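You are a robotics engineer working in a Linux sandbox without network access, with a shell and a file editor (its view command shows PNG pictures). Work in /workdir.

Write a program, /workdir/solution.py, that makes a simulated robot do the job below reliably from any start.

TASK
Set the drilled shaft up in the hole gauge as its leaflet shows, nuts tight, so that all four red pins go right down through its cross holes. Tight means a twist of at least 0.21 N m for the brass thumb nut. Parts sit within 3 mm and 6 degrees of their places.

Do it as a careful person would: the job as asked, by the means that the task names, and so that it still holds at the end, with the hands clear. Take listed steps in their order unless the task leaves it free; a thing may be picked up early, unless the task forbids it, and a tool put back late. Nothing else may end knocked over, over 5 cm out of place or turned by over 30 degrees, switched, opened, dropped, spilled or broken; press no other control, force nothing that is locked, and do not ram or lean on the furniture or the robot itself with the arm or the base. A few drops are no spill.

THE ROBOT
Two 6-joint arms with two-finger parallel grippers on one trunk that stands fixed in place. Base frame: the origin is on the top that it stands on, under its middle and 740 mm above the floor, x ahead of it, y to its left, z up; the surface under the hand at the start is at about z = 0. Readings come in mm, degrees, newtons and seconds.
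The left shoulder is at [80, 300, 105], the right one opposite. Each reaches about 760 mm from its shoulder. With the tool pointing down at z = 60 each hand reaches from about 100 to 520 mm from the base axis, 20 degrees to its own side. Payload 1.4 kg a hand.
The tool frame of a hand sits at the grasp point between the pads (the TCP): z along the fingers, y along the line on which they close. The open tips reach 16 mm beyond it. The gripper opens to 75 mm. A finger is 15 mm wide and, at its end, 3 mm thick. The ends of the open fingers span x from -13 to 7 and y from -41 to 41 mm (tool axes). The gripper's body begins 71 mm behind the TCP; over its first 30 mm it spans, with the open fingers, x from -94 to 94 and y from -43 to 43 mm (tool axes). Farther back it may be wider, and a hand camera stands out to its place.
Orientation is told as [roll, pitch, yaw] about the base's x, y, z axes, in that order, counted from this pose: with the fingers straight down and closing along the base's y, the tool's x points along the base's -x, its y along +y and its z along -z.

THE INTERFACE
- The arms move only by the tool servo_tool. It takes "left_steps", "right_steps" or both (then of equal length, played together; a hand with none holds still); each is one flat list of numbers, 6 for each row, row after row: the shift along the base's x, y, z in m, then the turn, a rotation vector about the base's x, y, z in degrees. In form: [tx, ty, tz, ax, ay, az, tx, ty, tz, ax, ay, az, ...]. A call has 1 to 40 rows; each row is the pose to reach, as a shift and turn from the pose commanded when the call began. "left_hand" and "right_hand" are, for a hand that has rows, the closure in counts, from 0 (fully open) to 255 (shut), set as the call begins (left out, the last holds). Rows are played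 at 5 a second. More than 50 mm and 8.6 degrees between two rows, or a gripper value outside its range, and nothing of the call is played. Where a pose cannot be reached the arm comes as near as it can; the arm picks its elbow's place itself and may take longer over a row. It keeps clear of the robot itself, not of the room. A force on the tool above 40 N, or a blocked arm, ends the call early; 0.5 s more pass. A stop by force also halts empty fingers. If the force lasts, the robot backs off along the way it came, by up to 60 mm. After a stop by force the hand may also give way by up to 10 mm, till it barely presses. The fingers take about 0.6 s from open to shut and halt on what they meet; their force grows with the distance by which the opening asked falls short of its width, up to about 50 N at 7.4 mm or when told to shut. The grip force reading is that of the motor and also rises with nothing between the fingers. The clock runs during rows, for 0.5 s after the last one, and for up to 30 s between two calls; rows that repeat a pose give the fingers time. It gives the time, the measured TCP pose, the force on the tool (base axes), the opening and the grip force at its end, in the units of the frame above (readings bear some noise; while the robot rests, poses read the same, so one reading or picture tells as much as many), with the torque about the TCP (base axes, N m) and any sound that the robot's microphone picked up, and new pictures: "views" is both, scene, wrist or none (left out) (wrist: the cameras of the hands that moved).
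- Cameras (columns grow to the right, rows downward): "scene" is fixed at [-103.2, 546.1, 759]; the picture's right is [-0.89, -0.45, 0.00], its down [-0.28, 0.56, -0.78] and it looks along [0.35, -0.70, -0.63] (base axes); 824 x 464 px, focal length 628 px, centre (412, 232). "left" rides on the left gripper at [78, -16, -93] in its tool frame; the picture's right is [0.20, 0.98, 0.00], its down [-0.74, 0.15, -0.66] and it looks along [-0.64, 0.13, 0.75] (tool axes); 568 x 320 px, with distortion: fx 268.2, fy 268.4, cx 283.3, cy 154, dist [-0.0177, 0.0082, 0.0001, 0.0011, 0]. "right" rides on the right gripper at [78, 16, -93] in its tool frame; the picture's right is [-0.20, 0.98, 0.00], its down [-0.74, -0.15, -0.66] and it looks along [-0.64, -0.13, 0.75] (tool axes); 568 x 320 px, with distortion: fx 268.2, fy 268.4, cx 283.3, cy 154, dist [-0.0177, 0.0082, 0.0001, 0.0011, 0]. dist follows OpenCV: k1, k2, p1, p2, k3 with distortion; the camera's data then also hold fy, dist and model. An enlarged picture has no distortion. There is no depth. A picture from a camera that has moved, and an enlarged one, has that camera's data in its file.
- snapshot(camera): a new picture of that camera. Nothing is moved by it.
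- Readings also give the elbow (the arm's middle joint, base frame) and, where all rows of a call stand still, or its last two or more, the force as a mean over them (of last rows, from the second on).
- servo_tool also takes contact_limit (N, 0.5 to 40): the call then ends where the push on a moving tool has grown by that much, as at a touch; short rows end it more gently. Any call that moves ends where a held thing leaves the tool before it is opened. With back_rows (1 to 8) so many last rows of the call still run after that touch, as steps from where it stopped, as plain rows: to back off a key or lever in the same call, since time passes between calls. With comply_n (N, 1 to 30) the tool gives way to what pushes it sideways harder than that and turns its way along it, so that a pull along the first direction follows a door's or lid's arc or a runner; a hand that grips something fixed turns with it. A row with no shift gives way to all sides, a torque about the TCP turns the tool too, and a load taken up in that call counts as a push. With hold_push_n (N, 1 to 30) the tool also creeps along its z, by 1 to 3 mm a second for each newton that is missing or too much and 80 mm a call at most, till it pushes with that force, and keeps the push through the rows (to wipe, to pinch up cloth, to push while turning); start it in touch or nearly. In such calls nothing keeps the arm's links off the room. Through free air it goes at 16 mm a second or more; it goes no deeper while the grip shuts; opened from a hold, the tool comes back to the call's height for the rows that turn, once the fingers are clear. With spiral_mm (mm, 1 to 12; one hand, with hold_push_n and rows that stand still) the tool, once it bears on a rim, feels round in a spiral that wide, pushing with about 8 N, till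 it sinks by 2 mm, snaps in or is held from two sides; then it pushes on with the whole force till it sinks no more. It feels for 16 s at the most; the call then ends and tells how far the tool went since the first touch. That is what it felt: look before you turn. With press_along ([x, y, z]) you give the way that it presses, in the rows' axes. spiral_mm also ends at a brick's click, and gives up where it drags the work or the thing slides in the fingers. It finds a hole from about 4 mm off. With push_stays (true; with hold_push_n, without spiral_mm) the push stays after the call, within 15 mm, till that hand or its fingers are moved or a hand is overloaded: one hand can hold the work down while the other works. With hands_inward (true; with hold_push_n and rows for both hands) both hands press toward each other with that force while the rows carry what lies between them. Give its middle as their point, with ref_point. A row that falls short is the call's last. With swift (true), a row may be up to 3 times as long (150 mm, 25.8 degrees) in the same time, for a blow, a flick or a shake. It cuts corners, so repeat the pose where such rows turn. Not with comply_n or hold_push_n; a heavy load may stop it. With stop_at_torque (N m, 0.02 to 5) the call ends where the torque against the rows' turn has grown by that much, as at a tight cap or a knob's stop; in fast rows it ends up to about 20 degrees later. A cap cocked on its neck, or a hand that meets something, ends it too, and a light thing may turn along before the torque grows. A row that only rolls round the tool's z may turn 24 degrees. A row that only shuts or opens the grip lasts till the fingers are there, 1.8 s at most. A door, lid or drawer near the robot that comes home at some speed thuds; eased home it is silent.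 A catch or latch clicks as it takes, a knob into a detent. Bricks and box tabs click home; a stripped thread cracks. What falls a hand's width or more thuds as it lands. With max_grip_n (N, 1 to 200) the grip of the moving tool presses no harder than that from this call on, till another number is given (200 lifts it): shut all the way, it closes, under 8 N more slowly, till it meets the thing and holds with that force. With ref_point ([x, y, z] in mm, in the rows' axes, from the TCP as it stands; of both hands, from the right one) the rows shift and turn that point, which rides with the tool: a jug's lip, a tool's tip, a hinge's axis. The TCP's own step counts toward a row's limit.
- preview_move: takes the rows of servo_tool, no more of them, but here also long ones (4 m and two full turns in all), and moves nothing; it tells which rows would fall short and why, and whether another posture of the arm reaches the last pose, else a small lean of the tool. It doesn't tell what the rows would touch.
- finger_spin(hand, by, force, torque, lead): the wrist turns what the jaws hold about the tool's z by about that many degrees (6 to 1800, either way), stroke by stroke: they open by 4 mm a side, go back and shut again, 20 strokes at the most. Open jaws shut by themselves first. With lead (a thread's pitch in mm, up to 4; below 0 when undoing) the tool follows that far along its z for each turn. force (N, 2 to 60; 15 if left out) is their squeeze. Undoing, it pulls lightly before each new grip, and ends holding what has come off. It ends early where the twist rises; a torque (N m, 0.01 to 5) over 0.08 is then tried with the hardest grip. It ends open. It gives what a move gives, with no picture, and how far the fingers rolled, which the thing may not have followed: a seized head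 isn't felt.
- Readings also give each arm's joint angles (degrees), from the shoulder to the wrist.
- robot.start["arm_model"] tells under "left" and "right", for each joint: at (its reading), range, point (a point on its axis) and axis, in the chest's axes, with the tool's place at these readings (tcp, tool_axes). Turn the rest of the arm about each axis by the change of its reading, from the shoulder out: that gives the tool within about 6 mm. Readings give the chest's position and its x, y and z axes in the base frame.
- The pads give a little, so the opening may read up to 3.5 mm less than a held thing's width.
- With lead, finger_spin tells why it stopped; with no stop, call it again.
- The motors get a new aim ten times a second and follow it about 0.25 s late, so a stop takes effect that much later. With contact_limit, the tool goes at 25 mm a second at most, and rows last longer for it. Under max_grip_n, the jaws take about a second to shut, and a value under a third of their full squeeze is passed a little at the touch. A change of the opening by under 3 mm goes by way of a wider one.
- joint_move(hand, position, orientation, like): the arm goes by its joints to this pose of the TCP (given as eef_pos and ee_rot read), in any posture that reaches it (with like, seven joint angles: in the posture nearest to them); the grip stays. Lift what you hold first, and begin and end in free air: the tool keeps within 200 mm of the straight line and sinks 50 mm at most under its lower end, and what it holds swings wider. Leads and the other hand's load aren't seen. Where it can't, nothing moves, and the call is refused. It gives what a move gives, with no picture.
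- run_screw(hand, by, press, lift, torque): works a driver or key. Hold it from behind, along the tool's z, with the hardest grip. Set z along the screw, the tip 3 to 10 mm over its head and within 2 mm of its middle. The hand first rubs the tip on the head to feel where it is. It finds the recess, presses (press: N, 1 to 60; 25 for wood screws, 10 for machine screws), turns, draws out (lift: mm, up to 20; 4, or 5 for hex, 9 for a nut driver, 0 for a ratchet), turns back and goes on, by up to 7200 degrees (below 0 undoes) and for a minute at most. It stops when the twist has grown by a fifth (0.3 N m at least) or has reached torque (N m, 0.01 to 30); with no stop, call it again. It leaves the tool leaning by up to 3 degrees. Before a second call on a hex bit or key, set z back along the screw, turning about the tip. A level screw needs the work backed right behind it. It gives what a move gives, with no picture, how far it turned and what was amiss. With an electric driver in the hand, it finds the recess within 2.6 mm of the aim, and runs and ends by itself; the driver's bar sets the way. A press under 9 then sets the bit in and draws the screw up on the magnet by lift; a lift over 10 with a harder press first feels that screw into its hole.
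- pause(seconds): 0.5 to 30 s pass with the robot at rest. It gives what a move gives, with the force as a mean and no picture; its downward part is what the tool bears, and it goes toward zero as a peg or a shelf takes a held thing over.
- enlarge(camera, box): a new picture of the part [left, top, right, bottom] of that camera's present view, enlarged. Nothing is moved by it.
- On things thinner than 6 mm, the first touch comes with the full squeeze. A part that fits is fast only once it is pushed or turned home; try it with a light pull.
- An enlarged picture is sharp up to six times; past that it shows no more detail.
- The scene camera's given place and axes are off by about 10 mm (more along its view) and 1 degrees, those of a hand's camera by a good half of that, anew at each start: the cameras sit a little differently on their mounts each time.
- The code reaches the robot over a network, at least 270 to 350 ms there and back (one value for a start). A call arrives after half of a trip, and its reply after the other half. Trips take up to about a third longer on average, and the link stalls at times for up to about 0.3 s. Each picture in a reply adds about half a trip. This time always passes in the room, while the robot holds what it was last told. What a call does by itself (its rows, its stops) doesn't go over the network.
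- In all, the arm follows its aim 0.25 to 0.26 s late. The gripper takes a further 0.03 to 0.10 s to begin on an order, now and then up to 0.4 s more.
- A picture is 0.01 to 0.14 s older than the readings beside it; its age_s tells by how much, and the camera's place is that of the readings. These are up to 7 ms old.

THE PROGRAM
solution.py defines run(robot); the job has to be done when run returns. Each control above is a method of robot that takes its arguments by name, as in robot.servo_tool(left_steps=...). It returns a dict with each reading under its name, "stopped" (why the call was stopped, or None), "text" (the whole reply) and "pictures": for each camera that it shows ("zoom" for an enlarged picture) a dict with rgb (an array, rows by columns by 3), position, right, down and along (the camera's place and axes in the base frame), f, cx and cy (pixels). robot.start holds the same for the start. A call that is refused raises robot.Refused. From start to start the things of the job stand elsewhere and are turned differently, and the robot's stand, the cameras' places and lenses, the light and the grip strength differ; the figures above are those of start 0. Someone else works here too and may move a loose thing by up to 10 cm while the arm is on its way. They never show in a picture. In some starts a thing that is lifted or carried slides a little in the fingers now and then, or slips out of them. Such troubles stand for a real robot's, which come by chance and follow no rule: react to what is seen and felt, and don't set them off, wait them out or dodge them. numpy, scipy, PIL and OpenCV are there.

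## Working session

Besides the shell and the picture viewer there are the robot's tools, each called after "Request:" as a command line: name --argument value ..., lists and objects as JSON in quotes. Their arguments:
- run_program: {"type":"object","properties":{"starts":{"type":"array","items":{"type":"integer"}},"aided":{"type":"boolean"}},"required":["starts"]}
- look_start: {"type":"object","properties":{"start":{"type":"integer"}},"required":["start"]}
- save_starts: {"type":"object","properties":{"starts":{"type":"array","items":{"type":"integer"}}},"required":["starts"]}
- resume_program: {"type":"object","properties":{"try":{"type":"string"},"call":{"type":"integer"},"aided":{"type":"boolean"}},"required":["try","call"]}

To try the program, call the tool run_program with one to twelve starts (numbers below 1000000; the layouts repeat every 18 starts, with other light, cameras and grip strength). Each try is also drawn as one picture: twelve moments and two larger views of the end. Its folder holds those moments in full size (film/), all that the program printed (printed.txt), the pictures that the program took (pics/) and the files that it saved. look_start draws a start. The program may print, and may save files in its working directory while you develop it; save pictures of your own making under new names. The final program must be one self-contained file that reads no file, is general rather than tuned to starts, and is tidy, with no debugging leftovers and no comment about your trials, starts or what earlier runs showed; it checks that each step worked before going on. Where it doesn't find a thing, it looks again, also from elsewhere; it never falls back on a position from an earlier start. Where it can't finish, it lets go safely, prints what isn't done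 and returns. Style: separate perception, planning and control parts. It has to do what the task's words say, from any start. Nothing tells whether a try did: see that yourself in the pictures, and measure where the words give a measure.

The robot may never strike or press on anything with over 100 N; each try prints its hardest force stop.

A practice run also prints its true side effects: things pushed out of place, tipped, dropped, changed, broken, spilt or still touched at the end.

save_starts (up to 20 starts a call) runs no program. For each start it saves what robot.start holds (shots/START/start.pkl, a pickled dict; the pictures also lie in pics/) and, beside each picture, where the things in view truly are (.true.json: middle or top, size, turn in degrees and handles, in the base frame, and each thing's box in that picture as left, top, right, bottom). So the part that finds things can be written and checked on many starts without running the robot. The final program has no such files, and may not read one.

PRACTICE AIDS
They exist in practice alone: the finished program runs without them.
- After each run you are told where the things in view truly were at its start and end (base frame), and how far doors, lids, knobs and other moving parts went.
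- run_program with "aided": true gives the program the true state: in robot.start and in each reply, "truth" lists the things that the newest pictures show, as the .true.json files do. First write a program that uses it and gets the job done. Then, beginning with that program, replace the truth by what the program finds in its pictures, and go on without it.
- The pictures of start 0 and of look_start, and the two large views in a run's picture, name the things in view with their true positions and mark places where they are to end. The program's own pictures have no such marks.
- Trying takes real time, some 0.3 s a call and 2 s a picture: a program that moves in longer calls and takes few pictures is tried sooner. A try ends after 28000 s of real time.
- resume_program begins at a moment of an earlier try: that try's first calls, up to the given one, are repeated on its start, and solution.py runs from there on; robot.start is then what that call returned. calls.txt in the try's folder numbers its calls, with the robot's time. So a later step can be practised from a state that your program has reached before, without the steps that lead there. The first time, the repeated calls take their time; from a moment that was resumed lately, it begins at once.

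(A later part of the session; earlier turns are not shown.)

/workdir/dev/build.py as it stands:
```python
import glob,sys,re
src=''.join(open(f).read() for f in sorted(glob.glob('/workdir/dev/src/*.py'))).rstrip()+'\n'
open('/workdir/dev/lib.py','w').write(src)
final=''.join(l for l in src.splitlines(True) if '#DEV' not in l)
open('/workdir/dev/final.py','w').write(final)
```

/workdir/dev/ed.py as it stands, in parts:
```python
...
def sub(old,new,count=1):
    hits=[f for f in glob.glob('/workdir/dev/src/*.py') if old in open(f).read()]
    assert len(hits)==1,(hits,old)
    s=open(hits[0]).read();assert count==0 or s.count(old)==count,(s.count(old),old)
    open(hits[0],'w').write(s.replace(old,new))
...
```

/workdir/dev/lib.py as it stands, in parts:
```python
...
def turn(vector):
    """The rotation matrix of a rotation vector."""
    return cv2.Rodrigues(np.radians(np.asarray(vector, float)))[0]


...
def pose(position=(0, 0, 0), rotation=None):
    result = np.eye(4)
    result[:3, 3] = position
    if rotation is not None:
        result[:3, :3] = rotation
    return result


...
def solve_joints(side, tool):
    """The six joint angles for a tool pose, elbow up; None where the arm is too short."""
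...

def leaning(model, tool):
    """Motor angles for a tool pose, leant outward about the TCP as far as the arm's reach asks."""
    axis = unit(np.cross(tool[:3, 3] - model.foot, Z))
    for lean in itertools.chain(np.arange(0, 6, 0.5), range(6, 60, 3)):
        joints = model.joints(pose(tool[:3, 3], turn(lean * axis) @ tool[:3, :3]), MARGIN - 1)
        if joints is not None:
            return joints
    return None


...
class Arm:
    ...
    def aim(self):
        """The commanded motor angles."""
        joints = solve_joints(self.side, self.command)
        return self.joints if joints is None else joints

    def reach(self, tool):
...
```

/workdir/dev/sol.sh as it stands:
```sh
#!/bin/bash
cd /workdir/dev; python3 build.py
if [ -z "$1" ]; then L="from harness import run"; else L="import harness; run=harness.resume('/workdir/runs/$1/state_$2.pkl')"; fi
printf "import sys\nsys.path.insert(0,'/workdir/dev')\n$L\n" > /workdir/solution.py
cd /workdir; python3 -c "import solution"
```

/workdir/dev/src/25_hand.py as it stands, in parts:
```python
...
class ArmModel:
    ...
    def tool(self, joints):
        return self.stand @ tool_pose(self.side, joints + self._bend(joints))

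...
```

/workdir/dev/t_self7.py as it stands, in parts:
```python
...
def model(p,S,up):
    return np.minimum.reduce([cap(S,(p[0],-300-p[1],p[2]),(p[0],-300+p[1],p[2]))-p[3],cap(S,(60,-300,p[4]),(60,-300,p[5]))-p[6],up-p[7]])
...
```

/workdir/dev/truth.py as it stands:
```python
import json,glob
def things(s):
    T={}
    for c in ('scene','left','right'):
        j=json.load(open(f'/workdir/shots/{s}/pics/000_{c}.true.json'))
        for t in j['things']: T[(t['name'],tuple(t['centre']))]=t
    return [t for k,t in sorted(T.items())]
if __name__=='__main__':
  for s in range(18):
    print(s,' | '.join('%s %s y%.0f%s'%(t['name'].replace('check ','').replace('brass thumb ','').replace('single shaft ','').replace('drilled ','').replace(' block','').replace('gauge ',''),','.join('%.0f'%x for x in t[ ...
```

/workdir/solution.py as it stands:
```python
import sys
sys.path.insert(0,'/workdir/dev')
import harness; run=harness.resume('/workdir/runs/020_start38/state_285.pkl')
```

```bash
cd /workdir/dev; cat src/00_head.py src/10_geometry.py; cat harness.py
```

```text
"""Sets the drilled shaft up in the hole gauge, in the order of its leaflet.

Lengths are in mm and angles in degrees, unless a name says otherwise. A pose is a 4 x 4 matrix.
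"""
import copy
import functools
import itertools
from collections import Counter, namedtuple

import cv2
import numpy as np
from scipy.optimize import least_squares
from scipy.spatial import ConvexHull
from scipy.spatial.transform import Rotation

cv2.setNumThreads(1)

TRACE = []  #DEV
def trace(*a):  #DEV
    for f in TRACE: f(*a)  #DEV

# ======================================================================================
# Geometry and kinematics
# ======================================================================================

X, Y, Z = np.eye(3)
DOWN = np.diag([-1.0, 1.0, -1.0])       # tool axes with the fingers straight down
JOINT_LOW = np.array([-148.0, -88.0, 22.0, -88.0, 2.0, -118.0])     # the elbow is kept from going straight
JOINT_HIGH = np.array([173.0, 118.0, 175.0, 88.0, 178.0, 118.0])
SIDE = {"right": 1, "left": -1}


def rot_x(angle):
    c, s = np.cos(np.radians(angle)), np.sin(np.radians(angle))
    return np.array([[1, 0, 0], [0, c, -s], [0, s, c]])


def rot_y(angle):
    c, s = np.cos(np.radians(angle)), np.sin(np.radians(angle))
    return np.array([[c, 0, s], [0, 1, 0], [-s, 0, c]])


def rot_z(angle):
    c, s = np.cos(np.radians(angle)), np.sin(np.radians(angle))
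    return np.array([[c, -s, 0], [s, c, 0], [0, 0, 1]])


def turn(vector):
    """The rotation matrix of a rotation vector."""
    return cv2.Rodrigues(np.radians(np.asarray(vector, float)))[0]


def turn_vector(rotation):
    return Rotation.from_matrix(rotation).as_rotvec(degrees=True)


def unit(vector):
    vector = np.asarray(vector, float)
    return vector / np.maximum(np.linalg.norm(vector, axis=-1, keepdims=True), 1e-12)


def norm(vector):
    return float(np.linalg.norm(vector))


def ramp(value, low, high):
    return np.clip((value - low) / (high - low), 0, 1)


def angle_between(a, b):
    return float(np.degrees(np.arccos(np.clip(unit(a) @ unit(b), -1, 1))))


def swing(a, b):
    """The smallest rotation that takes direction a to direction b."""
    axis = np.cross(a, b)
    if norm(axis) < 1e-9:
        axis = np.cross(a, X if abs(unit(a)[0]) < 0.9 else Y)
    return turn(unit(axis) * angle_between(a, b))


def heading(vector):
    return float(np.degrees(np.arctan2(vector[1], vector[0])))


def pose(position=(0, 0, 0), rotation=None):
    result = np.eye(4)
    result[:3, 3] = position
    if rotation is not None:
        result[:3, :3] = rotation
    return result


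def inverse(frame):
    return pose(-frame[:3, :3].T @ frame[:3, 3], frame[:3, :3].T)


def carry(frame, points):
    """Points given in a frame, as seen from that frame's parent."""
    return np.asarray(points, float) @ frame[:3, :3].T + frame[:3, 3]


def shifted(frame, shift):
    return pose(shift) @ frame


def small_move(move):
    """The pose of six numbers: a shift, then a rotation vector."""
    return pose(move[:3], turn(move[3:]))


def as_move(frame):
    return np.r_[frame[:3, 3], turn_vector(frame[:3, :3])]


def blend(a, b, share):
    change = turn_vector(b[:3, :3] @ a[:3, :3].T)
    return pose(a[:3, 3] + share * (b[:3, 3] - a[:3, 3]), turn(share * change) @ a[:3, :3])


def spread(shift, angle, frame=None):
    """Covariance of a small move with these deviations along and about the axes of frame."""
    result = np.diag(np.r_[np.broadcast_to(shift, 3), np.broadcast_to(angle, 3)] ** 2.0)
    return result if frame is None else carry_spread(frame, result)


def carry_spread(frame, covariance):
    """A covariance of small moves of frame, told in the axes of that frame's parent."""
    rotation, (x, y, z) = frame[:3, :3], np.radians(frame[:3, 3])
    adjoint = np.zeros((6, 6))
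    adjoint[:3, :3] = adjoint[3:, 3:] = rotation
    adjoint[:3, 3:] = np.array([[0, -z, y], [z, 0, -x], [-y, x, 0]]) @ rotation
    return adjoint @ covariance @ adjoint.T


def line_distances(points, a, b):
    shares = np.clip((points - a) @ (b - a) / norm(b - a) ** 2, 0, 1)
    return np.linalg.norm(points - a - np.multiply.outer(shares, b - a), axis=-1)


def arm_frames(side, joints):
    """Poses of the shoulder, the elbow, the wrist's two joints and the tool."""
    sign = SIDE[side]
    rotation = rot_z(sign * joints[0])
    position = np.array([60.0, -300.0 * sign, 105.0]) + 20 * rotation[:, 0]
    frames = []
    for step, link in ((rot_y(joints[1]), (0, 0, 264)), (rot_y(joints[2] - 90), (245, 0, 60)),
                       (rot_y(joints[3] - 90), (0, 0, -74)),
                       (rot_x(sign * (90 - joints[4])) @ rot_z(-sign * joints[5]), (-44, 0, -166.3))):
        rotation = rotation @ step
        frames.append(pose(position, rotation))
        position = position + rotation @ link
    return frames + [pose(position, rotation @ DOWN)]


def tool_pose(side, joints):
    return arm_frames(side, joints)[-1]


def solve_joints(side, tool):
    """The six joint angles for a tool pose, elbow up; None where the arm is too short."""
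    sign = SIDE[side]
    wrist = carry(tool, (-44, 0, -166.3)) - (60, -300 * sign, 105)
    base = heading(wrist)
    m = rot_z(-base) @ tool[:3, :3] @ DOWN
    pitch, lean, roll = np.degrees([np.arctan2(m[0, 2], m[2, 2]), -np.arcsin(np.clip(m[1, 2], -1, 1)),
                                    np.arctan2(m[1, 0], m[1, 1])])
    ahead, _, up = rot_z(-base) @ wrist - 20 * X + rot_y(pitch) @ (74 * Z)
    upper, fore = 264.0, np.hypot(245, 60)
    cosine = (ahead ** 2 + up ** 2 - upper ** 2 - fore ** 2) / (2 * upper * fore)
    if abs(cosine) > 1:
        return None
    bend = np.arccos(cosine)
    shoulder = np.degrees(np.arctan2(ahead, up) - np.arctan2(fore * np.sin(bend), upper + fore * cosine))
    elbow = np.degrees(bend + np.arctan2(60, 245))
    return np.array([sign * base, shoulder, elbow, pitch - shoulder - elbow + 180, 90 - sign * lean, -sign * roll])


def joint_margin(joints):
    return float(min((joints - JOINT_LOW).min(), (JOINT_HIGH - joints).min()))

"""dev harness: runs lib with tracing into log.txt and overlay jpgs"""
from dbg import *
import sys,lib,os,time,traceback,copy
class Log:
    def __init__(s,robot): s.f=open('log.txt','a');s.n=0;s.plays=[];s.job=None;s.robot=robot;s.clock=0;s.t0=time.time();os.makedirs('ov',exist_ok=True)
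    def w(s,*a): print('%4.0f'%s.clock,*a,file=s.f,flush=True)
    def pic(s,tag,view,items):
        s.n+=1;back=inverse(view.camera);it=[(sh,back@T) for sh,T in items];cv=[(view.fingers,inverse(view.model.mount),0)]
        ps=[view.pictures[0]]
        if len(view.pictures)>1 and items:
            c=carry(it[0][1],it[0][0].corners.mean(0));ps.append(min(view.pictures[:0:-1],key=lambda p:norm(p.project(c)-p.size/2)))
        ims=[draw(p,it,1,cv) for p in ps];h=max(i.shape[0] for i in ims)
        cv2.imwrite('ov/%03d.jpg'%s.n,np.hstack([np.pad(i,((0,h-i.shape[0]),(0,0),(0,0))) for i in ims])[...,::-1],[1,92]);return '#%d'%s.n
    def dump(s,tag,k,view,fit,guess):
        ps=[]
        for p in view.pictures[:1]+view.pictures[1:][-2:]:
            q=copy.copy(p);q.rgb=cv2.imencode('.jpg',p.rgb.astype(np.uint8),[1,97,cv2.IMWRITE_JPEG_SAMPLING_FACTOR,cv2.IMWRITE_JPEG_SAMPLING_FACTOR_444])[1];ps.append(q)
        b=s.job.bench
        with open('views.pkl','ab') as f: pickle.dump(dict(n=s.n,tag=tag,kind=getattr(k,'name','gauge'),pics=ps,model=view.model,joints=view.joints,opening=s.job.arms[view.model.side].opening,pose=fit.pose,score=fit.score,guess=guess,frame=b.frame,seated=list(b.seated),loose=[(t.kind.name,t.pose) for t in b.loose]),f)
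    def __call__(s,tag,*a):
        r1=lambda x:np.round(np.asarray(x,float),1).tolist()
        if tag=='job': s.job=a[0]
        elif tag=='play':
            arm=a[0];s.clock=arm.reply['clock'];s.plays.append((s.clock,arm.side,a[1],sys._getframe(3).f_code.co_name,sys._getframe(4).f_code.co_name,arm.aim,arm.joints,arm.load is not None))
            if arm.reply['stopped']: s.w('STOP',arm.side,arm.reply['stopped'],arm.opening,r1(arm.tool[:3,3]))
        elif tag=='spin':
            arm=a[0];s.clock=arm.reply['clock'];s.w('spin',a[1],'|',arm.reply['stopped'],'|',[l for l in arm.reply['text'].split('\n') if not l.startswith(('left_','right_','chest','clock'))],r1(arm.tool[:3,3]),arm.joints.round(),arm.opening)
        elif tag in('cand','confirm','at grip','load','check','gauge'):
            k,view,fit,x,guess=a;sh=k if tag=='gauge' else k.shape
            p=s.pic(tag,view,[(sh,fit.pose)]) if tag!='confirm' or len(view.pictures)>1 or fit.score<.6 else ''
            if p and tag!='gauge' or fit.score<.75 and tag=='gauge': s.dump(tag,k,view,fit,guess)
            s.w('   ',tag,getattr(k,'name',''),'s%.2f v%.2f'%(fit.score,fit.seen),r1(fit.pose[:3,3]) if tag in('cand','confirm') else '',r1(x) if tag!='cand' else round(x,2),p)
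        elif tag=='sight':
            seat,m,cmd,arm=a;s.w('  sight',seat.name,r1(m),'cmd',r1(cmd[:3,3]-seat.pose[:3,3]),'F',arm.reply[arm.side+'_ft_force'],'w',arm.opening)
        elif tag=='search':
            side,t,view,b=a;s.w('search',side,r1(t),{k.name:b.missing(k) for k in LOOSE_KINDS if b.missing(k)},s.pic(tag,view,[(t.kind.shape,t.pose) for t in b.loose]) if view else None)
        elif tag=='plan':
            try:
                j=copy.copy(s.job.__dict__);j['move']=None;j['arms']={h:{k:v for k,v in x.__dict__.items() if k not in('robot','reply')} for h,x in s.job.arms.items()};j['active']=s.job.active and s.job.active.side
                P=pickle.Pickler(open('state_%d.pkl'%s.calls,'wb'));K=(BASE,)+LOOSE_KINDS;P.persistent_id=lambda o:K.index(o) if isinstance(o,Kind) else None;P.dump(j)
            except Exception as e: s.w('nopickle',e)
        elif tag=='move':
            seat,m=a;seat=m and m.seat or seat
            tl=lambda h:angle_between((h.pose@m.grip.tool)[:3,2],-Z)*(1 if (h.pose@m.grip.tool)[2,0]>-.05 else -1)
            s.w('MOVE call',s.calls,'real %.0f'%(time.time()-s.t0),seat.name,m and '%s c%.0f from %s tilt %.0f>%.0f open %.0f>%.0f w%.0f %s'%(m.side,m.cost,m.thing.pose[:3,3].round(),tl(m.take),tl(m.put),m.take.opening,m.put.opening,m.grip.width,'short %.0f'%(m.put.pose[2,3]-seat.pose[2,3]) if m.seat else 'relay %s'%m.put.pose[:3,3].round()))
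        elif tag=='calibrated': m,f,n,mis=a;s.w('calibrated',m.side,n,'%.2f'%mis,'frame',r1(f[:3,3]),'%.1f'%heading(f[:3,0]),'off',r1(m.offsets),'mount',r1(as_move(inverse(MOUNTS[m.side])@m.mount)))
        elif tag=='route':
            if a[0]<-6 or a[1]>1: s.w('   route %.0f'%a[0],a[1])
        else: s.w(tag,*[r1(x) if isinstance(x,np.ndarray) else x for x in a])
class Calls:
    def __init__(s,robot,log): s._r=robot;s._l=log;log.calls=0
    def __getattr__(s,k):
        v=getattr(s._r,k)
        if k in('start','Refused'): return v
        def f(**kw): s._l.calls+=1;return v(**kw)
        return f
def load_state(f):
    U=pickle.Unpickler(open(f,'rb'));U.persistent_load=lambda i:((BASE,)+LOOSE_KINDS)[i];st=U.load()
    for h,m in st['models'].items(): m.bounds=ArmModel(h).bounds
    b=st['bench']
    if not hasattr(b,'outskirts'): n=Bench(b.frame);b.outskirts,b.cells,b.unseen,b.hints=n.outskirts,n.cells,n.unseen,[]
    return st
def arm_drops(log):
    f='/workdir/dev/drops.txt';todo=open(f).read().split() if os.path.exists(f) else [];follow=lib.Arm.follow;rng=np.random.default_rng()
    def dropping(arm,legs,pace=40,**o):
        name=arm.load is not None and log.job.bench.held.kind.name.replace(' ','_')
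        if name not in todo: return follow(arm,legs,pace,**o)
        todo.remove(name);legs=[[arm.aim]+list(legs[0])]+list(legs[1:]);P=[j for leg in legs for j in arm.timed(leg,pace)]
        n=max(1,int(len(P)*rng.uniform(.15,.9)));arm.play(P[:n]);log.w('DROP',name,(arm.tool@arm.load)[:3,3].round())
        arm.play((P[n:]+P[-1:]*2)[:2],opening=arm.opening+10);arm.grip(0);raise Stopped('emulated slip')
    lib.Arm.follow=dropping
def run(robot,body=None):
    log=Log(robot);lib.TRACE.append(log);arm_drops(log)
    try: (body or lib.run)(Calls(robot,log))
    except Exception as e: log.w('EXC',traceback.format_exc()[-900:]);print('EXC',repr(e))
    pickle.dump(log.plays,open('plays.pkl','wb'))
    log.w('END real %.0f cpu %.0f'%(time.time()-log.t0,time.process_time()))
    if log.job and log.job.bench: print('seated',len(log.job.bench.seated),'clock',log.clock)
def restore(robot,f):
    class R:
        start=None
        def __getattr__(s,k): return getattr(robot,k)
    r=R();r.start=robot.pause(seconds=.5);st=load_state(f);job=Job.__new__(Job);arms={}
    for h,d in st['arms'].items():
        a=Arm.__new__(Arm);a.lead=np.zeros(3);a.__dict__.update(d);a.robot=robot;a._take(r.start);arms[h]=a
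    job.__dict__.update(st);job.arms=arms;job.active=arms.get(st['active']);trace('job',job);return job
def resume(f,then=None):
    def body(robot):
        job=restore(robot,f);robot._l.calls+=int(f.split('_')[-1][:-4])
        if then: return then(job)
        job.assemble();job.withdraw();print("undone",len(job.undone()))
    return lambda robot: run(robot,body)
```

```bash
cd /workdir/dev; cat ed.py; python3 - <<'E'
from ed import *
sub('''        """The commanded motor angles."""
        joints = solve_joints(self.side, self.command)
        return self.joints if joints is None else joints
''','''        """The commanded motor angles, kept off the ends of their ranges."""
        joints = solve_joints(self.side, self.command)
        return np.clip(self.joints if joints is None else joints, JOINT_LOW + MARGIN / 2, JOINT_HIGH - MARGIN / 2)
''')
sub('''turn(lean * axis) @ tool[:3, :3]), MARGIN - 1)''','''turn(lean * axis) @ tool[:3, :3]), MARGIN - 1)''')
E
cat src/25_hand.py
```

```text
import glob
def sub(old,new,count=1):
    hits=[f for f in glob.glob('/workdir/dev/src/*.py') if old in open(f).read()]
    assert len(hits)==1,(hits,old)
    s=open(hits[0]).read();assert count==0 or s.count(old)==count,(s.count(old),old)
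    open(hits[0],'w').write(s.replace(old,new))
def between(a,b,new):
    hits=[f for f in glob.glob('/workdir/dev/src/*.py') if a in open(f).read()]
    assert len(hits)==1,(hits,a)
    s=open(hits[0]).read();assert s.count(a)==1,a;i=s.index(a);j=s.index(b,i+len(a)) if b else len(s)
    open(hits[0],'w').write(s[:i]+new+s[j:])


# ======================================================================================
# Perception: the robot's own hands and arms
# ======================================================================================

OPEN = 75.0
MOUNTS = {"right": small_move([77.9, 15.75, -93.5, -29.44, -36.2, 96.93]),
          "left": small_move([77.7, -16.25, -94.7, -34.25, -27.9, 74.75])}
# Sections of a finger: place along the tool's z, far end along its x, thickness.
FINGER = np.array([(14.0, -8.0, 3.0), (-13.4, -32.0, 7.7), (-50.8, -72.0, 23.3), (-64.0, -85.0, 23.3)])
FINGER_FRONT = 6.3
FINGER_TIP = np.array([(FINGER_FRONT, 0, 16), (0, 0, 16), (-9.8, 0, 12)])


def finger_shape(opening):
    """The edges of the fingers that the hand's camera sees, and the solids that block its view."""
    shape = Shape(pitch=1.5)
    for sign in (1, -1):
        def corner(x, y, z):
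            return np.array([x, sign * (y + opening / 2), z])
        tip, tip_out, heel = corner(6.2, -0.5, 13.4), corner(6.2, 3.0, 13.4), corner(-8.1, -0.3, 10.9)
        kink, shoulder, root = corner(6.3, 7.7, -13.4), corner(6.3, 23.3, -50.8), corner(6.3, 23.3, -63.0)
        inward, outward = -sign * Y, sign * Y + 0.3 * Z
        shape.edge(tip_out, kink, X, outward)
        shape.edge(kink + 0.05 * (shoulder - kink), shoulder + 0.05 * (kink - shoulder), X, outward)
        shape.edge(shoulder - 2 * Z, root + 2 * Z, X, sign * Y)
        shape.edge(tip, tip_out, X, Z, 2)
        shape.edge(tip - 6 * Z + 0.35 * sign * Y, corner(6.5, 3.1, -50.6), X, inward, 0.4)
        shape.edge(tip, heel, inward, Z)
        shape.edge(heel, corner(-46.5, 1.9, -32.3), inward, 0.7 * Z - X)
        if sign > 0:
            shape.edge(root - 2 * Y, root - 16 * Y, X, -Z)
    return shape


def finger_cover(opening):
    cover = Shape()
    for sign in (1, -1):
        for sections in zip(FINGER, FINGER[1:]):
            cover.solid([(x, sign * (opening / 2 + y), z) for z, back, thickness in sections
                         for x in (back, FINGER_FRONT) for y in ((14 - z) / 30 - 0.4, thickness)])
    cover.solid(list(itertools.product((-94, 9), (-48, 48), (-100, -62))))
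    return cover


@functools.lru_cache(maxsize=None)
def hand_spheres(opening):
    """Spheres (middle, radius) that wrap the hand, in the tool's frame."""
    rows = []
    for z in (16, 12, 7, 1, -6, -13, -21, -30, -40, -51, -62):
        back, thickness = (np.interp(-z, -FINGER[:, 0], FINGER[:, k]) for k in (1, 2))
        if z == 16:
            back = 0
        places = np.linspace(back, FINGER_FRONT, 2 + int((FINGER_FRONT - back) / (6 + (16 - z) / 8)))
        for x, y, sign in itertools.product(places, (0, thickness), (1, -1)):
            rows.append((x, sign * (opening / 2 + y), z, 0.05 * (16 - z)))
    rows += [(x, y, -86, 22) for x in (-76, -44, -12) for y in (-28, 0, 28)]
    rows += [(-44, 0, -115, 42), (15, 0, -108, 16), (45, 0, -102, 16), (80, -12, -96, 24), (80, 12, -96, 24)]
    return np.array(rows, float)


class ArmModel:
    """Where a hand and its camera truly are, and the motor angles that take them to a place."""

    # Joint offsets, sag of four joints per N m, move of the arm's foot, move of the camera.
    USUAL = np.r_[0, 0, -1, 0, 0, 0, 0.04, 0.25, 0.1, 0.3, 0, 0, 0, 0, -1, 0, np.zeros(6)]
    SPREAD = np.r_[[2] * 6, 0.04, 0.15, 0.15, 0.3, 12, 12, 6, 1, 1, 1, [0.6] * 3, [0.2] * 3]

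    def __init__(self, side):
        self.side = side
        self.foot = np.array([60.0, -300.0 * SIDE[side], 0.0])
        other = self.foot * (1, -1, 1)
        # Lines (end, end, distance) off which the robot keeps this hand: both arms' feet, the parked arm, trunk and mast.
        self.bounds = [(foot + (0, -73, 37), foot + (0, 73, 37), 42) for foot in (self.foot, other)]
        self.bounds += [(self.foot, self.foot + 105 * Z, 38), (other + (10, 0, 70), other + (10, 0, 370), 58),
                        (0 * Z, 110 * Z, 50), (np.array([-21, 0, 117]), np.array([-168, 0, 563]), 24)]
        self.seen_mount = MOUNTS[side]
        self.setbacks = []      # tool poses at which a step has failed
        self._set(self.USUAL)

    def _set(self, errors):
        self.offsets, self.sag = errors[:6], errors[6:10]
        self.stand = pose(self.foot) @ small_move(errors[10:16]) @ pose(-self.foot)
        self.stand_back = inverse(self.stand)
        self.mount = self.seen_mount @ small_move(errors[16:])

    def _bend(self, joints):
        _, shoulder, elbow, wrist, lean, _ = np.radians(joints)
        pitch = shoulder + elbow + wrist
        at_wrist = 1.7 * np.sin(pitch)
        at_elbow = at_wrist + 5.3 * np.sin(shoulder + elbow - 0.24)
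        loads = (at_elbow + 8.8 * np.sin(shoulder), at_elbow, at_wrist, -0.6 * np.cos(lean) * np.cos(pitch))
        bend = self.offsets.copy()
        bend[1:5] += self.sag * loads
        return bend

    def tool(self, joints):
        return self.stand @ tool_pose(self.side, joints + self._bend(joints))

    def camera(self, joints):
        return self.tool(joints) @ self.mount

    def joints(self, tool, margin=-np.inf):
        """Motor angles for a tool pose; None unless all are at least margin inside their ranges."""
        true = solve_joints(self.side, self.stand_back @ tool)
        if true is None:
            return None
        joints = true - self._bend(true - self._bend(true - self.offsets))
        return joints if joint_margin(joints) >= margin else None

    def gaps(self, joints, carried, obstacles, table=0.0):
        """Gaps around the wrist and the spheres that it carries: first to the robot itself, then to each obstacle."""
        _, _, wrist, roll, tool = (self.stand @ frame for frame in arm_frames(self.side, joints + self._bend(joints)))
        spheres = np.vstack([np.c_[carry(tool, carried[:, :3]), carried[:, 3]],
                             np.r_[wrist[:3, 3], 45], np.r_[roll[:3, 3], 48]])
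        shoulder, elbow, _, _, read = arm_frames(self.side, joints)
        points = carry(read @ inverse(tool), spheres[:, :3])
        own = min((line_distances(points, a, b) - spheres[:, 3]).min() - bound
                  for a, b, bound in self.bounds + [(shoulder[:3, 3], elbow[:3, 3], 47)])
        return np.r_[own, obstacles.gaps(spheres, table)]

    def room(self, joints, carried, obstacles, table=0.0):
        return float(self.gaps(joints, carried, obstacles, table).min())

    def find_mount(self, picture):
        """Places the camera on the hand by the open fingers in its picture; gives the fit's score."""
        shape, usual = finger_shape(OPEN), MOUNTS[self.side]
        doubt = spread((3.5, 4.0, 6.5), 0.5, usual)
        fits = [fit_shape(shape, inverse(usual), doubt, [picture], (), (6, 3, 1.5), inverse(usual @ pose(shift)))
                for shift in itertools.product((-5, 5), (-8, 0, 8), (-6, 6))]
        best = fit_shape(shape, inverse(usual), doubt, [picture], (), (2, 1, 0.6),
                         max(fits, key=lambda fit: fit.support).pose)
        self.mount = self.seen_mount = inverse(best.pose)
        return best.score

    def calibrate(self, landmark, sightings, movable):
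        """Fits the arm's errors to sightings (motor angles, pose before the camera) of a landmark.

        Gives the landmark's pose, which may slide on the table if movable, and the misfit.
        """
        def moved(scaled):
            x, y, yaw = scaled[-3:] * (40, 40, 6) * movable
            return landmark @ pose((x, y, 0), rot_z(yaw))

        def misses(scaled):
            self._set(self.USUAL + scaled[:-3] * self.SPREAD)
            place = moved(scaled)
            moves = [as_move(inverse(self.camera(joints) @ seen) @ place) for joints, seen in sightings]
            return np.r_[(np.array(moves) / (0.7, 0.7, 0.7, 0.25, 0.25, 0.25)).ravel(), scaled]

        scaled = np.zeros(len(self.USUAL) + 3)
        for loss in ("linear", "soft_l1"):
            scaled = least_squares(misses, scaled, loss=loss, f_scale=2, ftol=1e-3, max_nfev=15).x
        return moved(scaled), float(np.median(np.abs(misses(scaled)[:6 * len(sightings)])))
```

```bash
cd /workdir/dev; python3 - <<'E'
from ed import *
sub('''        return np.clip(self.joints if joints is None else joints, JOINT_LOW + MARGIN / 2, JOINT_HIGH - MARGIN / 2)
''','''        return within_range(self.joints if joints is None else joints)
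''')
sub('''def leaning(model, tool):
    """Motor angles for a tool pose, leant outward about the TCP as far as the arm's reach asks."""
''','''def within_range(joints):
    return np.clip(joints, JOINT_LOW + MARGIN - 1, JOINT_HIGH - MARGIN + 1)


def leaning(model, tool):
    """Motor angles for a tool pose, leant outward about the TCP as far as the arm's reach asks.

    The roll, which leaning does not help, may fall a little short.
    """
''')
sub('''        joints = model.joints(pose(tool[:3, 3], turn(lean * axis) @ tool[:3, :3]), MARGIN - 1)
        if joints is not None:
            return joints
''','''        joints = model.joints(pose(tool[:3, 3], turn(lean * axis) @ tool[:3, :3]))
        if joints is not None and np.all(np.abs(within_range(joints) - joints) <= (0, 0, 0, 0, 0, 3)):
            return within_range(joints)
''')
E
./sol.sh; cat /workdir/solution.py; python3 truth.py | head -40
```

```text
import sys
sys.path.insert(0,'/workdir/dev')
from harness import run
0 nut 296,-565,8 y57 | nut 350,-641,8 y47 | pin 225,-142,7 y175 t90 | pin 276,-177,30 y96 | pin 372,-155,7 y88 t90 | pin 372,-124,7 y-177 t90 | shaft 424,-240,21 y-82 | bar 404,-483,6 y-99 | hole base 287,-360,39 y-90 | vee 157,-589,15 y-4 | vee 190,-242,15 y-93
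1 nut 182,-400,8 y-101 | nut 286,-317,8 y-164 | pin 168,79,7 y-93 t90 | pin 173,30,7 y37 t90 | pin 336,107,30 y95 | pin 339,63,30 y95 | shaft 421,4,21 y-111 | bar 411,-346,6 y-107 | vee 161,-71,15 y151 | vee 245,-375,15 y54
2 nut 345,-281,8 y72 | nut 372,-189,8 y44 | pin 205,108,7 y117 t90 | pin 345,204,7 y113 t90 | shaft 433,120,21 y-74 | bar 444,-255,6 y96 | pin holder 311,140,18 y-90 | vee 167,57,15 y70 | vee 193,-267,15 y148
3 nut 233,-336,8 y22 | nut 291,-263,8 y-119 | pin 134,98,7 y-144 t90 | pin 169,188,7 y109 t90 | pin 322,125,30 y-90 t4 | pin 351,185,30 y77 | shaft 417,65,21 y-88 | bar 430,-260,6 y-89 | pin holder 324,169,18 y-103 | vee 158,1,15 y166 | vee 416,-62,15 y-116
4 nut 284,-318,8 y-166 | nut 348,-259,8 y134 | pin 117,136,7 y-96 t90 | pin 319,120,30 y81 | pin 363,114,30 y81 | pin 369,157,30 y81 | shaft 427,65,21 y-90 | bar 427,-190,6 y-90 | vee 239,-249,15 y-15 | vee 372,-48,15 y106
5 nut 294,-242,8 y-18 | nut 333,-119,8 y-18 | pin 98,176,7 y-25 t90 | pin 239,168,30 y90 | pin 300,145,7 y-45 t90 | pin 316,233,7 y163 t90 | shaft 384,157,21 y-102 | bar 401,-139,6 y-89 | pin holder 261,190,18 y-90 | vee 150,-221,15 y-21 | vee 298,-381,15 y49
6 nut 357,-231,8 y162 | nut 368,-131,8 y124 | pin 127,123,7 y-32 t90 | pin 289,118,30 y90 | pin 333,162,30 y90 | pin 341,88,7 y-78 t90 | shaft 415,55,21 y-88 | bar 420,-175,6 y-90 | pin holder 311,140,18 y-90 | vee 242,-255,15 y-19 | vee 397,-338,15 y-69
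7 nut 236,-337,8 y77 | nut 300,-261,8 y61 | pin 178,126,30 y159 | pin 183,211,30 y90 t5 | pin 237,181,30 y82 | pin 351,143,7 y31 t90 | shaft 439,120,21 y-85 | bar 427,-182,6 y102 | vee 149,-5,15 y3 | vee 342,-423,15 y-33
8 nut 333,-655,8 y-130 | nut 357,-594,8 y170 | pin 136,-129,7 y179 t90 | pin 363,-150,30 y83 | pin 379,-205,7 y-21 t90 | shaft 431,-205,21 y-91 t1 | bar 428,-544,6 y-83 | hole base 287,-360,39 y-90 | pin holder 338,-169,18 y-97 | vee 70,-491,15 y-106 | vee 192,-320,15 y53
9 nut 245,-389,8 y60 | nut 361,-262,8 y161 | pin 151,128,7 y80 t90 | pin 204,101,30 y89 | pin 248,100,30 y89 | pin 249,144,30 y89 | shaft 399,41,21 y-69 | bar 428,-210,6 y-90 | vee 160,-16,15 y128 | vee 279,-271,15 y31
10 nut 268,-202,8 y-88 | nut 342,-257,8 y89 | pin 117,87,7 y-150 t90 | pin 280,191,30 y86 | pin 324,188,30 y86 | pin 361,234,7 y-172 t90 | shaft 415,121,21 y-85 | bar 422,-131,6 y-96 | pin holder 304,211,18 y-94 | vee 185,-234,15 y62 | vee 279,-306,15 y-49
11 nut 240,-221,8 y164 | nut 310,-228,8 y129 | pin 259,137,30 y63 | pin 279,176,30 y63 | pin 318,156,30 y63 | pin 383,51,7 y51 t90 | shaft 450,94,21 y-89 | bar 434,-146,6 y80 | vee 159,-168,15 y-79 | vee 193,-325,15 y65
12 nut 335,-170,8 y-95 | nut 350,-234,8 y46 | pin 161,227,7 y-25 t90 | pin 307,194,30 y90 | pin 352,238,30 y90 | pin 359,156,7 y-87 t90 | shaft 427,120,21 y-91 | bar 421,-112,6 y-88 | pin holder 330,216,18 y-90 | vee 181,-184,15 y-9 | vee 189,-52,15 y-35
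13 nut 254,-249,8 y-116 | nut 325,-288,8 y12 | pin 224,113,7 y-86 t90 | pin 316,144,30 y96 | pin 355,192,30 y96 | pin 359,148,30 y96 | shaft 432,100,21 y-95 | bar 424,-193,6 y-93 | vee 95,-25,15 y60 | vee 157,-149,15 y-89
14 nut 337,-345,8 y13 | nut 368,-256,8 y-61 | pin 154,176,7 y-142 t90 | pin 317,134,30 y97 | pin 356,183,30 y97 | pin 360,118,30 y-61 t2 | shaft 427,65,21 y-90 | bar 426,-209,6 y-92 | vee 223,-275,15 y-134 | vee 288,-250,15 y134
15 nut 327,-279,8 y-68 | nut 436,-150,8 y85 | pin 191,206,7 y-87 t90 | pin 318,108,30 y90 | pin 362,108,30 y90 | pin 362,152,30 y90 | shaft 428,50,21 y-88 | bar 446,-302,6 y96 | vee 176,-199,15 y68 | vee 271,-298,15 y-167
16 nut 319,-424,8 y101 | nut 336,-487,8 y-2 | pin 103,-169,7 y-123 t90 | pin 149,-4,7 y162 t90 | pin 378,-78,7 y158 t90 | shaft 427,-135,21 y-90 | bar 414,-389,6 y-94 | hole base 286,-260,39 y-90 | vee 126,-492,15 y1 | vee 261,-485,15 y-51
17 nut 187,-204,8 y44 | nut 356,-253,8 y88 | pin 174,84,7 y55 t90 | pin 178,150,7 y-144 t90 | pin 364,208,29 y-156 t7 | shaft 410,111,21 y-91 | bar 407,-158,6 y87 | pin holder 326,173,18 y-79 | vee 177,35,15 y-80 | vee 212,-288,15 y24
```

Request:
run_program --starts '[36,37,39,40,41,64]'

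```text
start 36: the program ran to its end; ended at 1481 s after 558 calls; force stops 0; side effects: none; picture: runs/022_start36/film.png
truly, at the start (base frame, mm): vee block middle [157.0, -589.0, 15.0], turned -4.0 degrees; vee block middle [190.0, -242.0, 15.0], turned -93.0 degrees; drilled shaft middle [424.0, -240.0, 21.0], turned -82.0 degrees; gauge bar middle [404.0, -483.0, 6.0], turned -99.0 degrees; check pin middle [225.0, -142.0, 7.0], turned 175.0 degrees; check pin middle [372.0, -124.0, 7.0], turned -177.0 degrees; check pin middle [276.0, -177.0, 30.0], turned 96.0 degrees; check pin middle [372.0, -155.0, 7.0], turned 88.0 degrees; brass thumb nut middle [296.0, -565.0, 8.0], turned 57.0 degrees; brass thumb nut middle [350.0, -641.0, 8.0], turned 47.0 degrees; roller shaft middle [382.0, 352.0, 75.0], turned 90.0 degrees; single shaft rest middle [424.0, -240.0, 12.0], turned -82.0 degrees; toothed pulley middle [322.0, 352.0, 15.0], turned 90.0 degrees; top plate middle [382.0, 210.0, 5.0], turned -90.0 degrees; hole gauge base middle [287.0, -360.0, 39.0], turned -90.0 degrees; short sleeve middle [262.0, 352.0, 23.0], turned 90.0 degrees
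truly, at the end (base frame, mm): vee block middle [287.0, -421.0, 33.0], turned -90.0 degrees; vee block middle [286.0, -299.0, 33.0], turned -90.0 degrees; drilled shaft middle [287.0, -360.0, 44.0], turned 90.0 degrees; gauge bar middle [287.0, -360.0, 59.0], turned -90.0 degrees; check pin middle [287.0, -399.0, 60.0], turned 119.0 degrees; check pin middle [286.0, -321.0, 60.0], turned 47.0 degrees; check pin middle [287.0, -373.0, 60.0], turned -25.0 degrees; check pin middle [286.0, -347.0, 60.0], turned 178.0 degrees; brass thumb nut middle [287.0, -259.0, 73.0], turned 154.0 degrees; brass thumb nut middle [287.0, -461.0, 73.0], turned -79.0 degrees; long pillar middle [382.0, 464.0, 52.0], turned 90.0 degrees; kitting board middle [292.0, 408.0, 17.0], turned -90.0 degrees; bronze bush middle [202.0, 464.0, 17.0], turned 90.0 degrees; roller shaft middle [382.0, 352.0, 75.0], turned 90.0 degrees; hole gauge base middle [287.0, -360.0, 39.0], turned -90.0 degrees; feed unit base middle [262.0, 210.0, 63.0], turned -90.0 degrees
The shaft is set up, with all four pins down.
seated 10 clock 1480.5

start 37: the program ran to its end; ended at 2448 s after 813 calls; force stops 0; side effects: none; picture: runs/022_start37/film.png
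truly, at the start (base frame, mm): vee block middle [245.0, -375.0, 15.0], turned 54.0 degrees; vee block middle [161.0, -71.0, 15.0], turned 151.0 degrees; drilled shaft middle [421.0, 4.0, 21.0], turned -111.0 degrees; gauge bar middle [411.0, -346.0, 6.0], turned -107.0 degrees; check pin middle [168.0, 79.0, 7.0], turned -93.0 degrees; check pin middle [336.0, 107.0, 30.0], turned 95.0 degrees; check pin middle [173.0, 30.0, 7.0], turned 37.0 degrees; check pin middle [339.0, 63.0, 30.0], turned 95.0 degrees; brass thumb nut middle [286.0, -317.0, 8.0], turned -164.0 degrees; brass thumb nut middle [182.0, -400.0, 8.0], turned -101.0 degrees; roller shaft middle [382.0, 318.0, 75.0], turned 90.0 degrees; long pillar middle [382.0, 206.0, 52.0], turned 90.0 degrees; toothed pulley middle [322.0, 318.0, 15.0], turned 90.0 degrees; kitting board middle [292.0, 262.0, 17.0], turned -90.0 degrees; short sleeve middle [262.0, 318.0, 23.0], turned 90.0 degrees; feed roller middle [262.0, 262.0, 19.0], turned 90.0 degrees
truly, at the end (base frame, mm): vee block middle [287.0, -171.0, 33.0], turned 90.0 degrees; vee block middle [286.0, -49.0, 33.0], turned 90.0 degrees; drilled shaft middle [287.0, -110.0, 44.0], turned -90.0 degrees; gauge bar middle [287.0, -110.0, 59.0], turned -90.0 degrees; check pin middle [286.0, -123.0, 60.0], turned 92.0 degrees; check pin middle [287.0, -98.0, 60.0], turned -121.0 degrees; check pin middle [286.0, -150.0, 60.0], turned 72.0 degrees; check pin middle [287.0, -71.0, 60.0], turned -170.0 degrees; brass thumb nut middle [286.0, -211.0, 73.0], turned -111.0 degrees; brass thumb nut middle [287.0, -9.0, 73.0], turned -55.0 degrees; feed unit base middle [261.0, 460.0, 63.0], turned -90.0 degrees; roller shaft middle [382.0, 318.0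, 75.0], turned 90.0 degrees; short sleeve middle [262.0, 318.0, 23.0], turned 90.0 degrees; top plate middle [381.0, 460.0, 5.0], turned -90.0 degrees; toothed pulley middle [322.0, 318.0, 15.0], turned 90.0 degrees; bronze bush middle [202.0, 318.0, 17.0], turned 90.0 degrees
Trying again: the shaft is not seen between the fingers
Trying again: the fingers did not close on the shaft
The shaft is set up, with all four pins down.
seated 10 clock 2448.3

start 39: the program ran to its end; ended at 1520 s after 553 calls; force stops 0; side effects: none; picture: runs/022_start39/film.png
truly, at the start (base frame, mm): vee block middle [158.0, 1.0, 15.0], turned 166.0 degrees; vee block middle [416.0, -62.0, 15.0], turned -116.0 degrees; drilled shaft middle [417.0, 65.0, 21.0], turned -88.0 degrees; gauge bar middle [430.0, -260.0, 6.0], turned -89.0 degrees; check pin middle [169.0, 188.0, 7.0], turned 109.0 degrees; check pin middle [351.0, 185.0, 30.0], turned 77.0 degrees; check pin middle [134.0, 98.0, 7.0], turned -144.0 degrees; check pin middle [322.0, 125.0, 30.0], turned -90.0 degrees; brass thumb nut middle [291.0, -263.0, 8.0], turned -119.0 degrees; brass thumb nut middle [233.0, -336.0, 8.0], turned 22.0 degrees; long pillar middle [382.0, 256.0, 52.0], turned 90.0 degrees; roller shaft middle [382.0, 368.0, 75.0], turned 90.0 degrees; toothed pulley middle [322.0, 368.0, 15.0], turned 90.0 degrees; kitting board middle [292.0, 312.0, 17.0], turned -90.0 degrees; feed roller middle [262.0, 312.0, 19.0], turned 90.0 degrees; pin holder middle [324.0, 169.0, 18.0], turned -103.0 degrees
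truly, at the end (base frame, mm): vee block middle [287.0, 1.0, 33.0], turned -90.0 degrees; vee block middle [287.0, -121.0, 33.0], turned -90.0 degrees; gauge bar middle [287.0, -60.0, 59.0], turned -90.0 degrees; check pin middle [287.0, -47.0, 60.0], turned 81.0 degrees; check pin middle [287.0, -20.0, 60.0], turned -10.0 degrees; check pin middle [287.0, -99.0, 60.0], turned 85.0 degrees; check pin middle [287.0, -73.0, 60.0], turned -69.0 degrees; brass thumb nut middle [287.0, 41.0, 73.0], turned -85.0 degrees; brass thumb nut middle [287.0, -161.0, 73.0], turned 57.0 degrees; feed unit base middle [261.0, 510.0, 63.0], turned -90.0 degrees; short sleeve middle [262.0, 368.0, 23.0], turned 90.0 degrees; roller shaft middle [382.0, 368.0, 75.0], turned 90.0 degrees; toothed pulley middle [322.0, 368.0, 15.0], turned 90.0 degrees; bronze bush middle [202.0, 368.0, 17.0], turned 90.0 degrees; top plate middle [381.0, 510.0, 5.0], turned -90.0 degrees; kitting board middle [292.0, 312.0, 17.0], turned -90.0 degrees
The shaft is set up, with all four pins down.
seated 10 clock 1519.4

start 40: the program ran to its end; ended at 1356 s after 510 calls; force stops 0; side effects: none; picture: runs/022_start40/film.png
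truly, at the start (base frame, mm): vee block middle [372.0, -48.0, 15.0], turned 106.0 degrees; vee block middle [239.0, -249.0, 15.0], turned -15.0 degrees; drilled shaft middle [427.0, 65.0, 21.0], turned -90.0 degrees; gauge bar middle [427.0, -190.0, 6.0], turned -90.0 degrees; check pin middle [117.0, 136.0, 7.0], turned -96.0 degrees; check pin middle [369.0, 157.0, 30.0], turned 81.0 degrees; check pin middle [319.0, 120.0, 30.0], turned 81.0 degrees; check pin middle [363.0, 114.0, 30.0], turned 81.0 degrees; brass thumb nut middle [348.0, -259.0, 8.0], turned 134.0 degrees; brass thumb nut middle [284.0, -318.0, 8.0], turned -166.0 degrees; long pillar middle [382.0, 256.0, 52.0], turned 90.0 degrees; roller shaft middle [382.0, 368.0, 75.0], turned 90.0 degrees; toothed pulley middle [322.0, 368.0, 15.0], turned 90.0 degrees; kitting board middle [292.0, 312.0, 17.0], turned -90.0 degrees; feed roller middle [262.0, 312.0, 19.0], turned 90.0 degrees; short sleeve middle [262.0, 368.0, 23.0], turned 90.0 degrees
truly, at the end (base frame, mm): vee block middle [287.0, 1.0, 33.0], turned 90.0 degrees; vee block middle [287.0, -121.0, 33.0], turned 90.0 degrees; gauge bar middle [286.0, -60.0, 59.0], turned -90.0 degrees; check pin middle [286.0, -47.0, 60.0], turned 102.0 degrees; check pin middle [287.0, -99.0, 60.0], turned -98.0 degrees; check pin middle [286.0, -73.0, 60.0], turned 51.0 degrees; check pin middle [287.0, -21.0, 60.0], turned 157.0 degrees; brass thumb nut middle [286.0, -161.0, 73.0], turned 180.0 degrees; brass thumb nut middle [287.0, 41.0, 73.0], turned -116.0 degrees; feed unit base middle [261.0, 510.0, 63.0], turned -90.0 degrees; roller shaft middle [382.0, 368.0, 75.0], turned 90.0 degrees; short sleeve middle [262.0, 368.0, 23.0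], turned 90.0 degrees; toothed pulley middle [322.0, 368.0, 15.0], turned 90.0 degrees; bronze bush middle [202.0, 368.0, 17.0], turned 90.0 degrees; top plate middle [381.0, 510.0, 5.0], turned -90.0 degrees; feed roller middle [262.0, 312.0, 19.0], turned 90.0 degrees
The shaft is set up, with all four pins down.
seated 10 clock 1355.7

start 41: the program ran to its end; ended at 1766 s after 636 calls; force stops 0; side effects: none; picture: runs/022_start41/film.png
truly, at the start (base frame, mm): vee block middle [150.0, -221.0, 15.0], turned -21.0 degrees; vee block middle [298.0, -381.0, 15.0], turned 49.0 degrees; drilled shaft middle [384.0, 157.0, 21.0], turned -102.0 degrees; gauge bar middle [401.0, -139.0, 6.0], turned -89.0 degrees; check pin middle [98.0, 176.0, 7.0], turned -25.0 degrees; check pin middle [316.0, 233.0, 7.0], turned 163.0 degrees; check pin middle [239.0, 168.0, 30.0], turned 90.0 degrees; check pin middle [300.0, 145.0, 7.0], turned -45.0 degrees; brass thumb nut middle [333.0, -119.0, 8.0], turned -18.0 degrees; brass thumb nut middle [294.0, -242.0, 8.0], turned -18.0 degrees; long pillar middle [332.0, 306.0, 52.0], turned 90.0 degrees; roller shaft middle [332.0, 418.0, 75.0], turned 90.0 degrees; thumb nut middle [272.0, 306.0, 16.0], turned 90.0 degrees; single shaft rest middle [384.0, 157.0, 12.0], turned -102.0 degrees; pin holder middle [261.0, 190.0, 18.0], turned -90.0 degrees; kitting board middle [242.0, 362.0, 17.0], turned -90.0 degrees
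truly, at the end (base frame, mm): vee block middle [237.0, -71.0, 33.0], turned 90.0 degrees; vee block middle [237.0, 51.0, 33.0], turned 90.0 degrees; gauge bar middle [237.0, -10.0, 59.0], turned -90.0 degrees; check pin middle [237.0, 3.0, 60.0], turned -143.0 degrees; check pin middle [237.0, -23.0, 60.0], turned -132.0 degrees; check pin middle [237.0, 30.0, 60.0], turned 50.0 degrees; check pin middle [237.0, -49.0, 60.0], turned -112.0 degrees; brass thumb nut middle [237.0, 91.0, 73.0], turned 42.0 degrees; brass thumb nut middle [236.0, -111.0, 73.0], turned 15.0 degrees; roller shaft middle [332.0, 418.0, 75.0], turned 90.0 degrees; toothed pulley middle [272.0, 418.0, 15.0], turned 90.0 degrees; short sleeve middle [212.0, 418.0, 23.0], turned 90.0 degrees; feed roller middle [212.0, 362.0, 19.0], turned 90.0 degrees; kitting board middle [242.0, 362.0, 17.0], turned -90.0 degrees; long pillar middle [332.0, 306.0, 52.0], turned 90.0 degrees; feed unit base middle [211.0, 560.0, 63.0], turned -90.0 degrees
Trying again: the thumb nut 2 does not go into its seat
The shaft is set up, with all four pins down.
seated 10 clock 1765.4

start 64: the program ran to its end; ended at 1375 s after 516 calls; force stops 0; side effects: none; picture: runs/022_start64/film.png
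truly, at the start (base frame, mm): vee block middle [185.0, -234.0, 15.0], turned 62.0 degrees; vee block middle [279.0, -306.0, 15.0], turned -49.0 degrees; drilled shaft middle [415.0, 121.0, 21.0], turned -85.0 degrees; gauge bar middle [422.0, -131.0, 6.0], turned -96.0 degrees; check pin middle [117.0, 87.0, 7.0], turned -150.0 degrees; check pin middle [361.0, 234.0, 7.0], turned -172.0 degrees; check pin middle [280.0, 191.0, 30.0], turned 86.0 degrees; check pin middle [324.0, 188.0, 30.0], turned 86.0 degrees; brass thumb nut middle [268.0, -202.0, 8.0], turned -88.0 degrees; brass thumb nut middle [342.0, -257.0, 8.0], turned 89.0 degrees; long pillar middle [382.0, 306.0, 52.0], turned 90.0 degrees; thumb nut middle [322.0, 306.0, 16.0], turned 90.0 degrees; roller shaft middle [382.0, 418.0, 75.0], turned 90.0 degrees; pin holder middle [304.0, 211.0, 18.0], turned -94.0 degrees; kitting board middle [292.0, 362.0, 17.0], turned -90.0 degrees; toothed pulley middle [322.0, 418.0, 15.0], turned 90.0 degrees
truly, at the end (base frame, mm): vee block middle [286.0, -71.0, 33.0], turned 90.0 degrees; vee block middle [286.0, 51.0, 33.0], turned 90.0 degrees; gauge bar middle [286.0, -10.0, 59.0], turned -90.0 degrees; check pin middle [286.0, -49.0, 60.0], turned 91.0 degrees; check pin middle [287.0, -23.0, 60.0], turned 80.0 degrees; check pin middle [286.0, 29.0, 60.0], turned 14.0 degrees; check pin middle [286.0, 3.0, 60.0], turned -4.0 degrees; brass thumb nut middle [287.0, -111.0, 73.0], turned -62.0 degrees; brass thumb nut middle [286.0, 91.0, 73.0], turned 128.0 degrees; roller shaft middle [382.0, 418.0, 75.0], turned 90.0 degrees; short sleeve middle [262.0, 418.0, 23.0], turned 90.0 degrees; toothed pulley middle [322.0, 418.0, 15.0], turned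 90.0 degrees; bronze bush middle [202.0, 418.0, 17.0], turned 90.0 degrees; feed roller middle [262.0, 362.0, 19.0], turned 90.0 degrees; kitting board middle [292.0, 362.0, 17.0], turned -90.0 degrees; feed unit base middle [261.0, 560.0, 63.0], turned -90.0 degrees
The shaft is set up, with all four pins down.
seated 10 clock 1374.4
```

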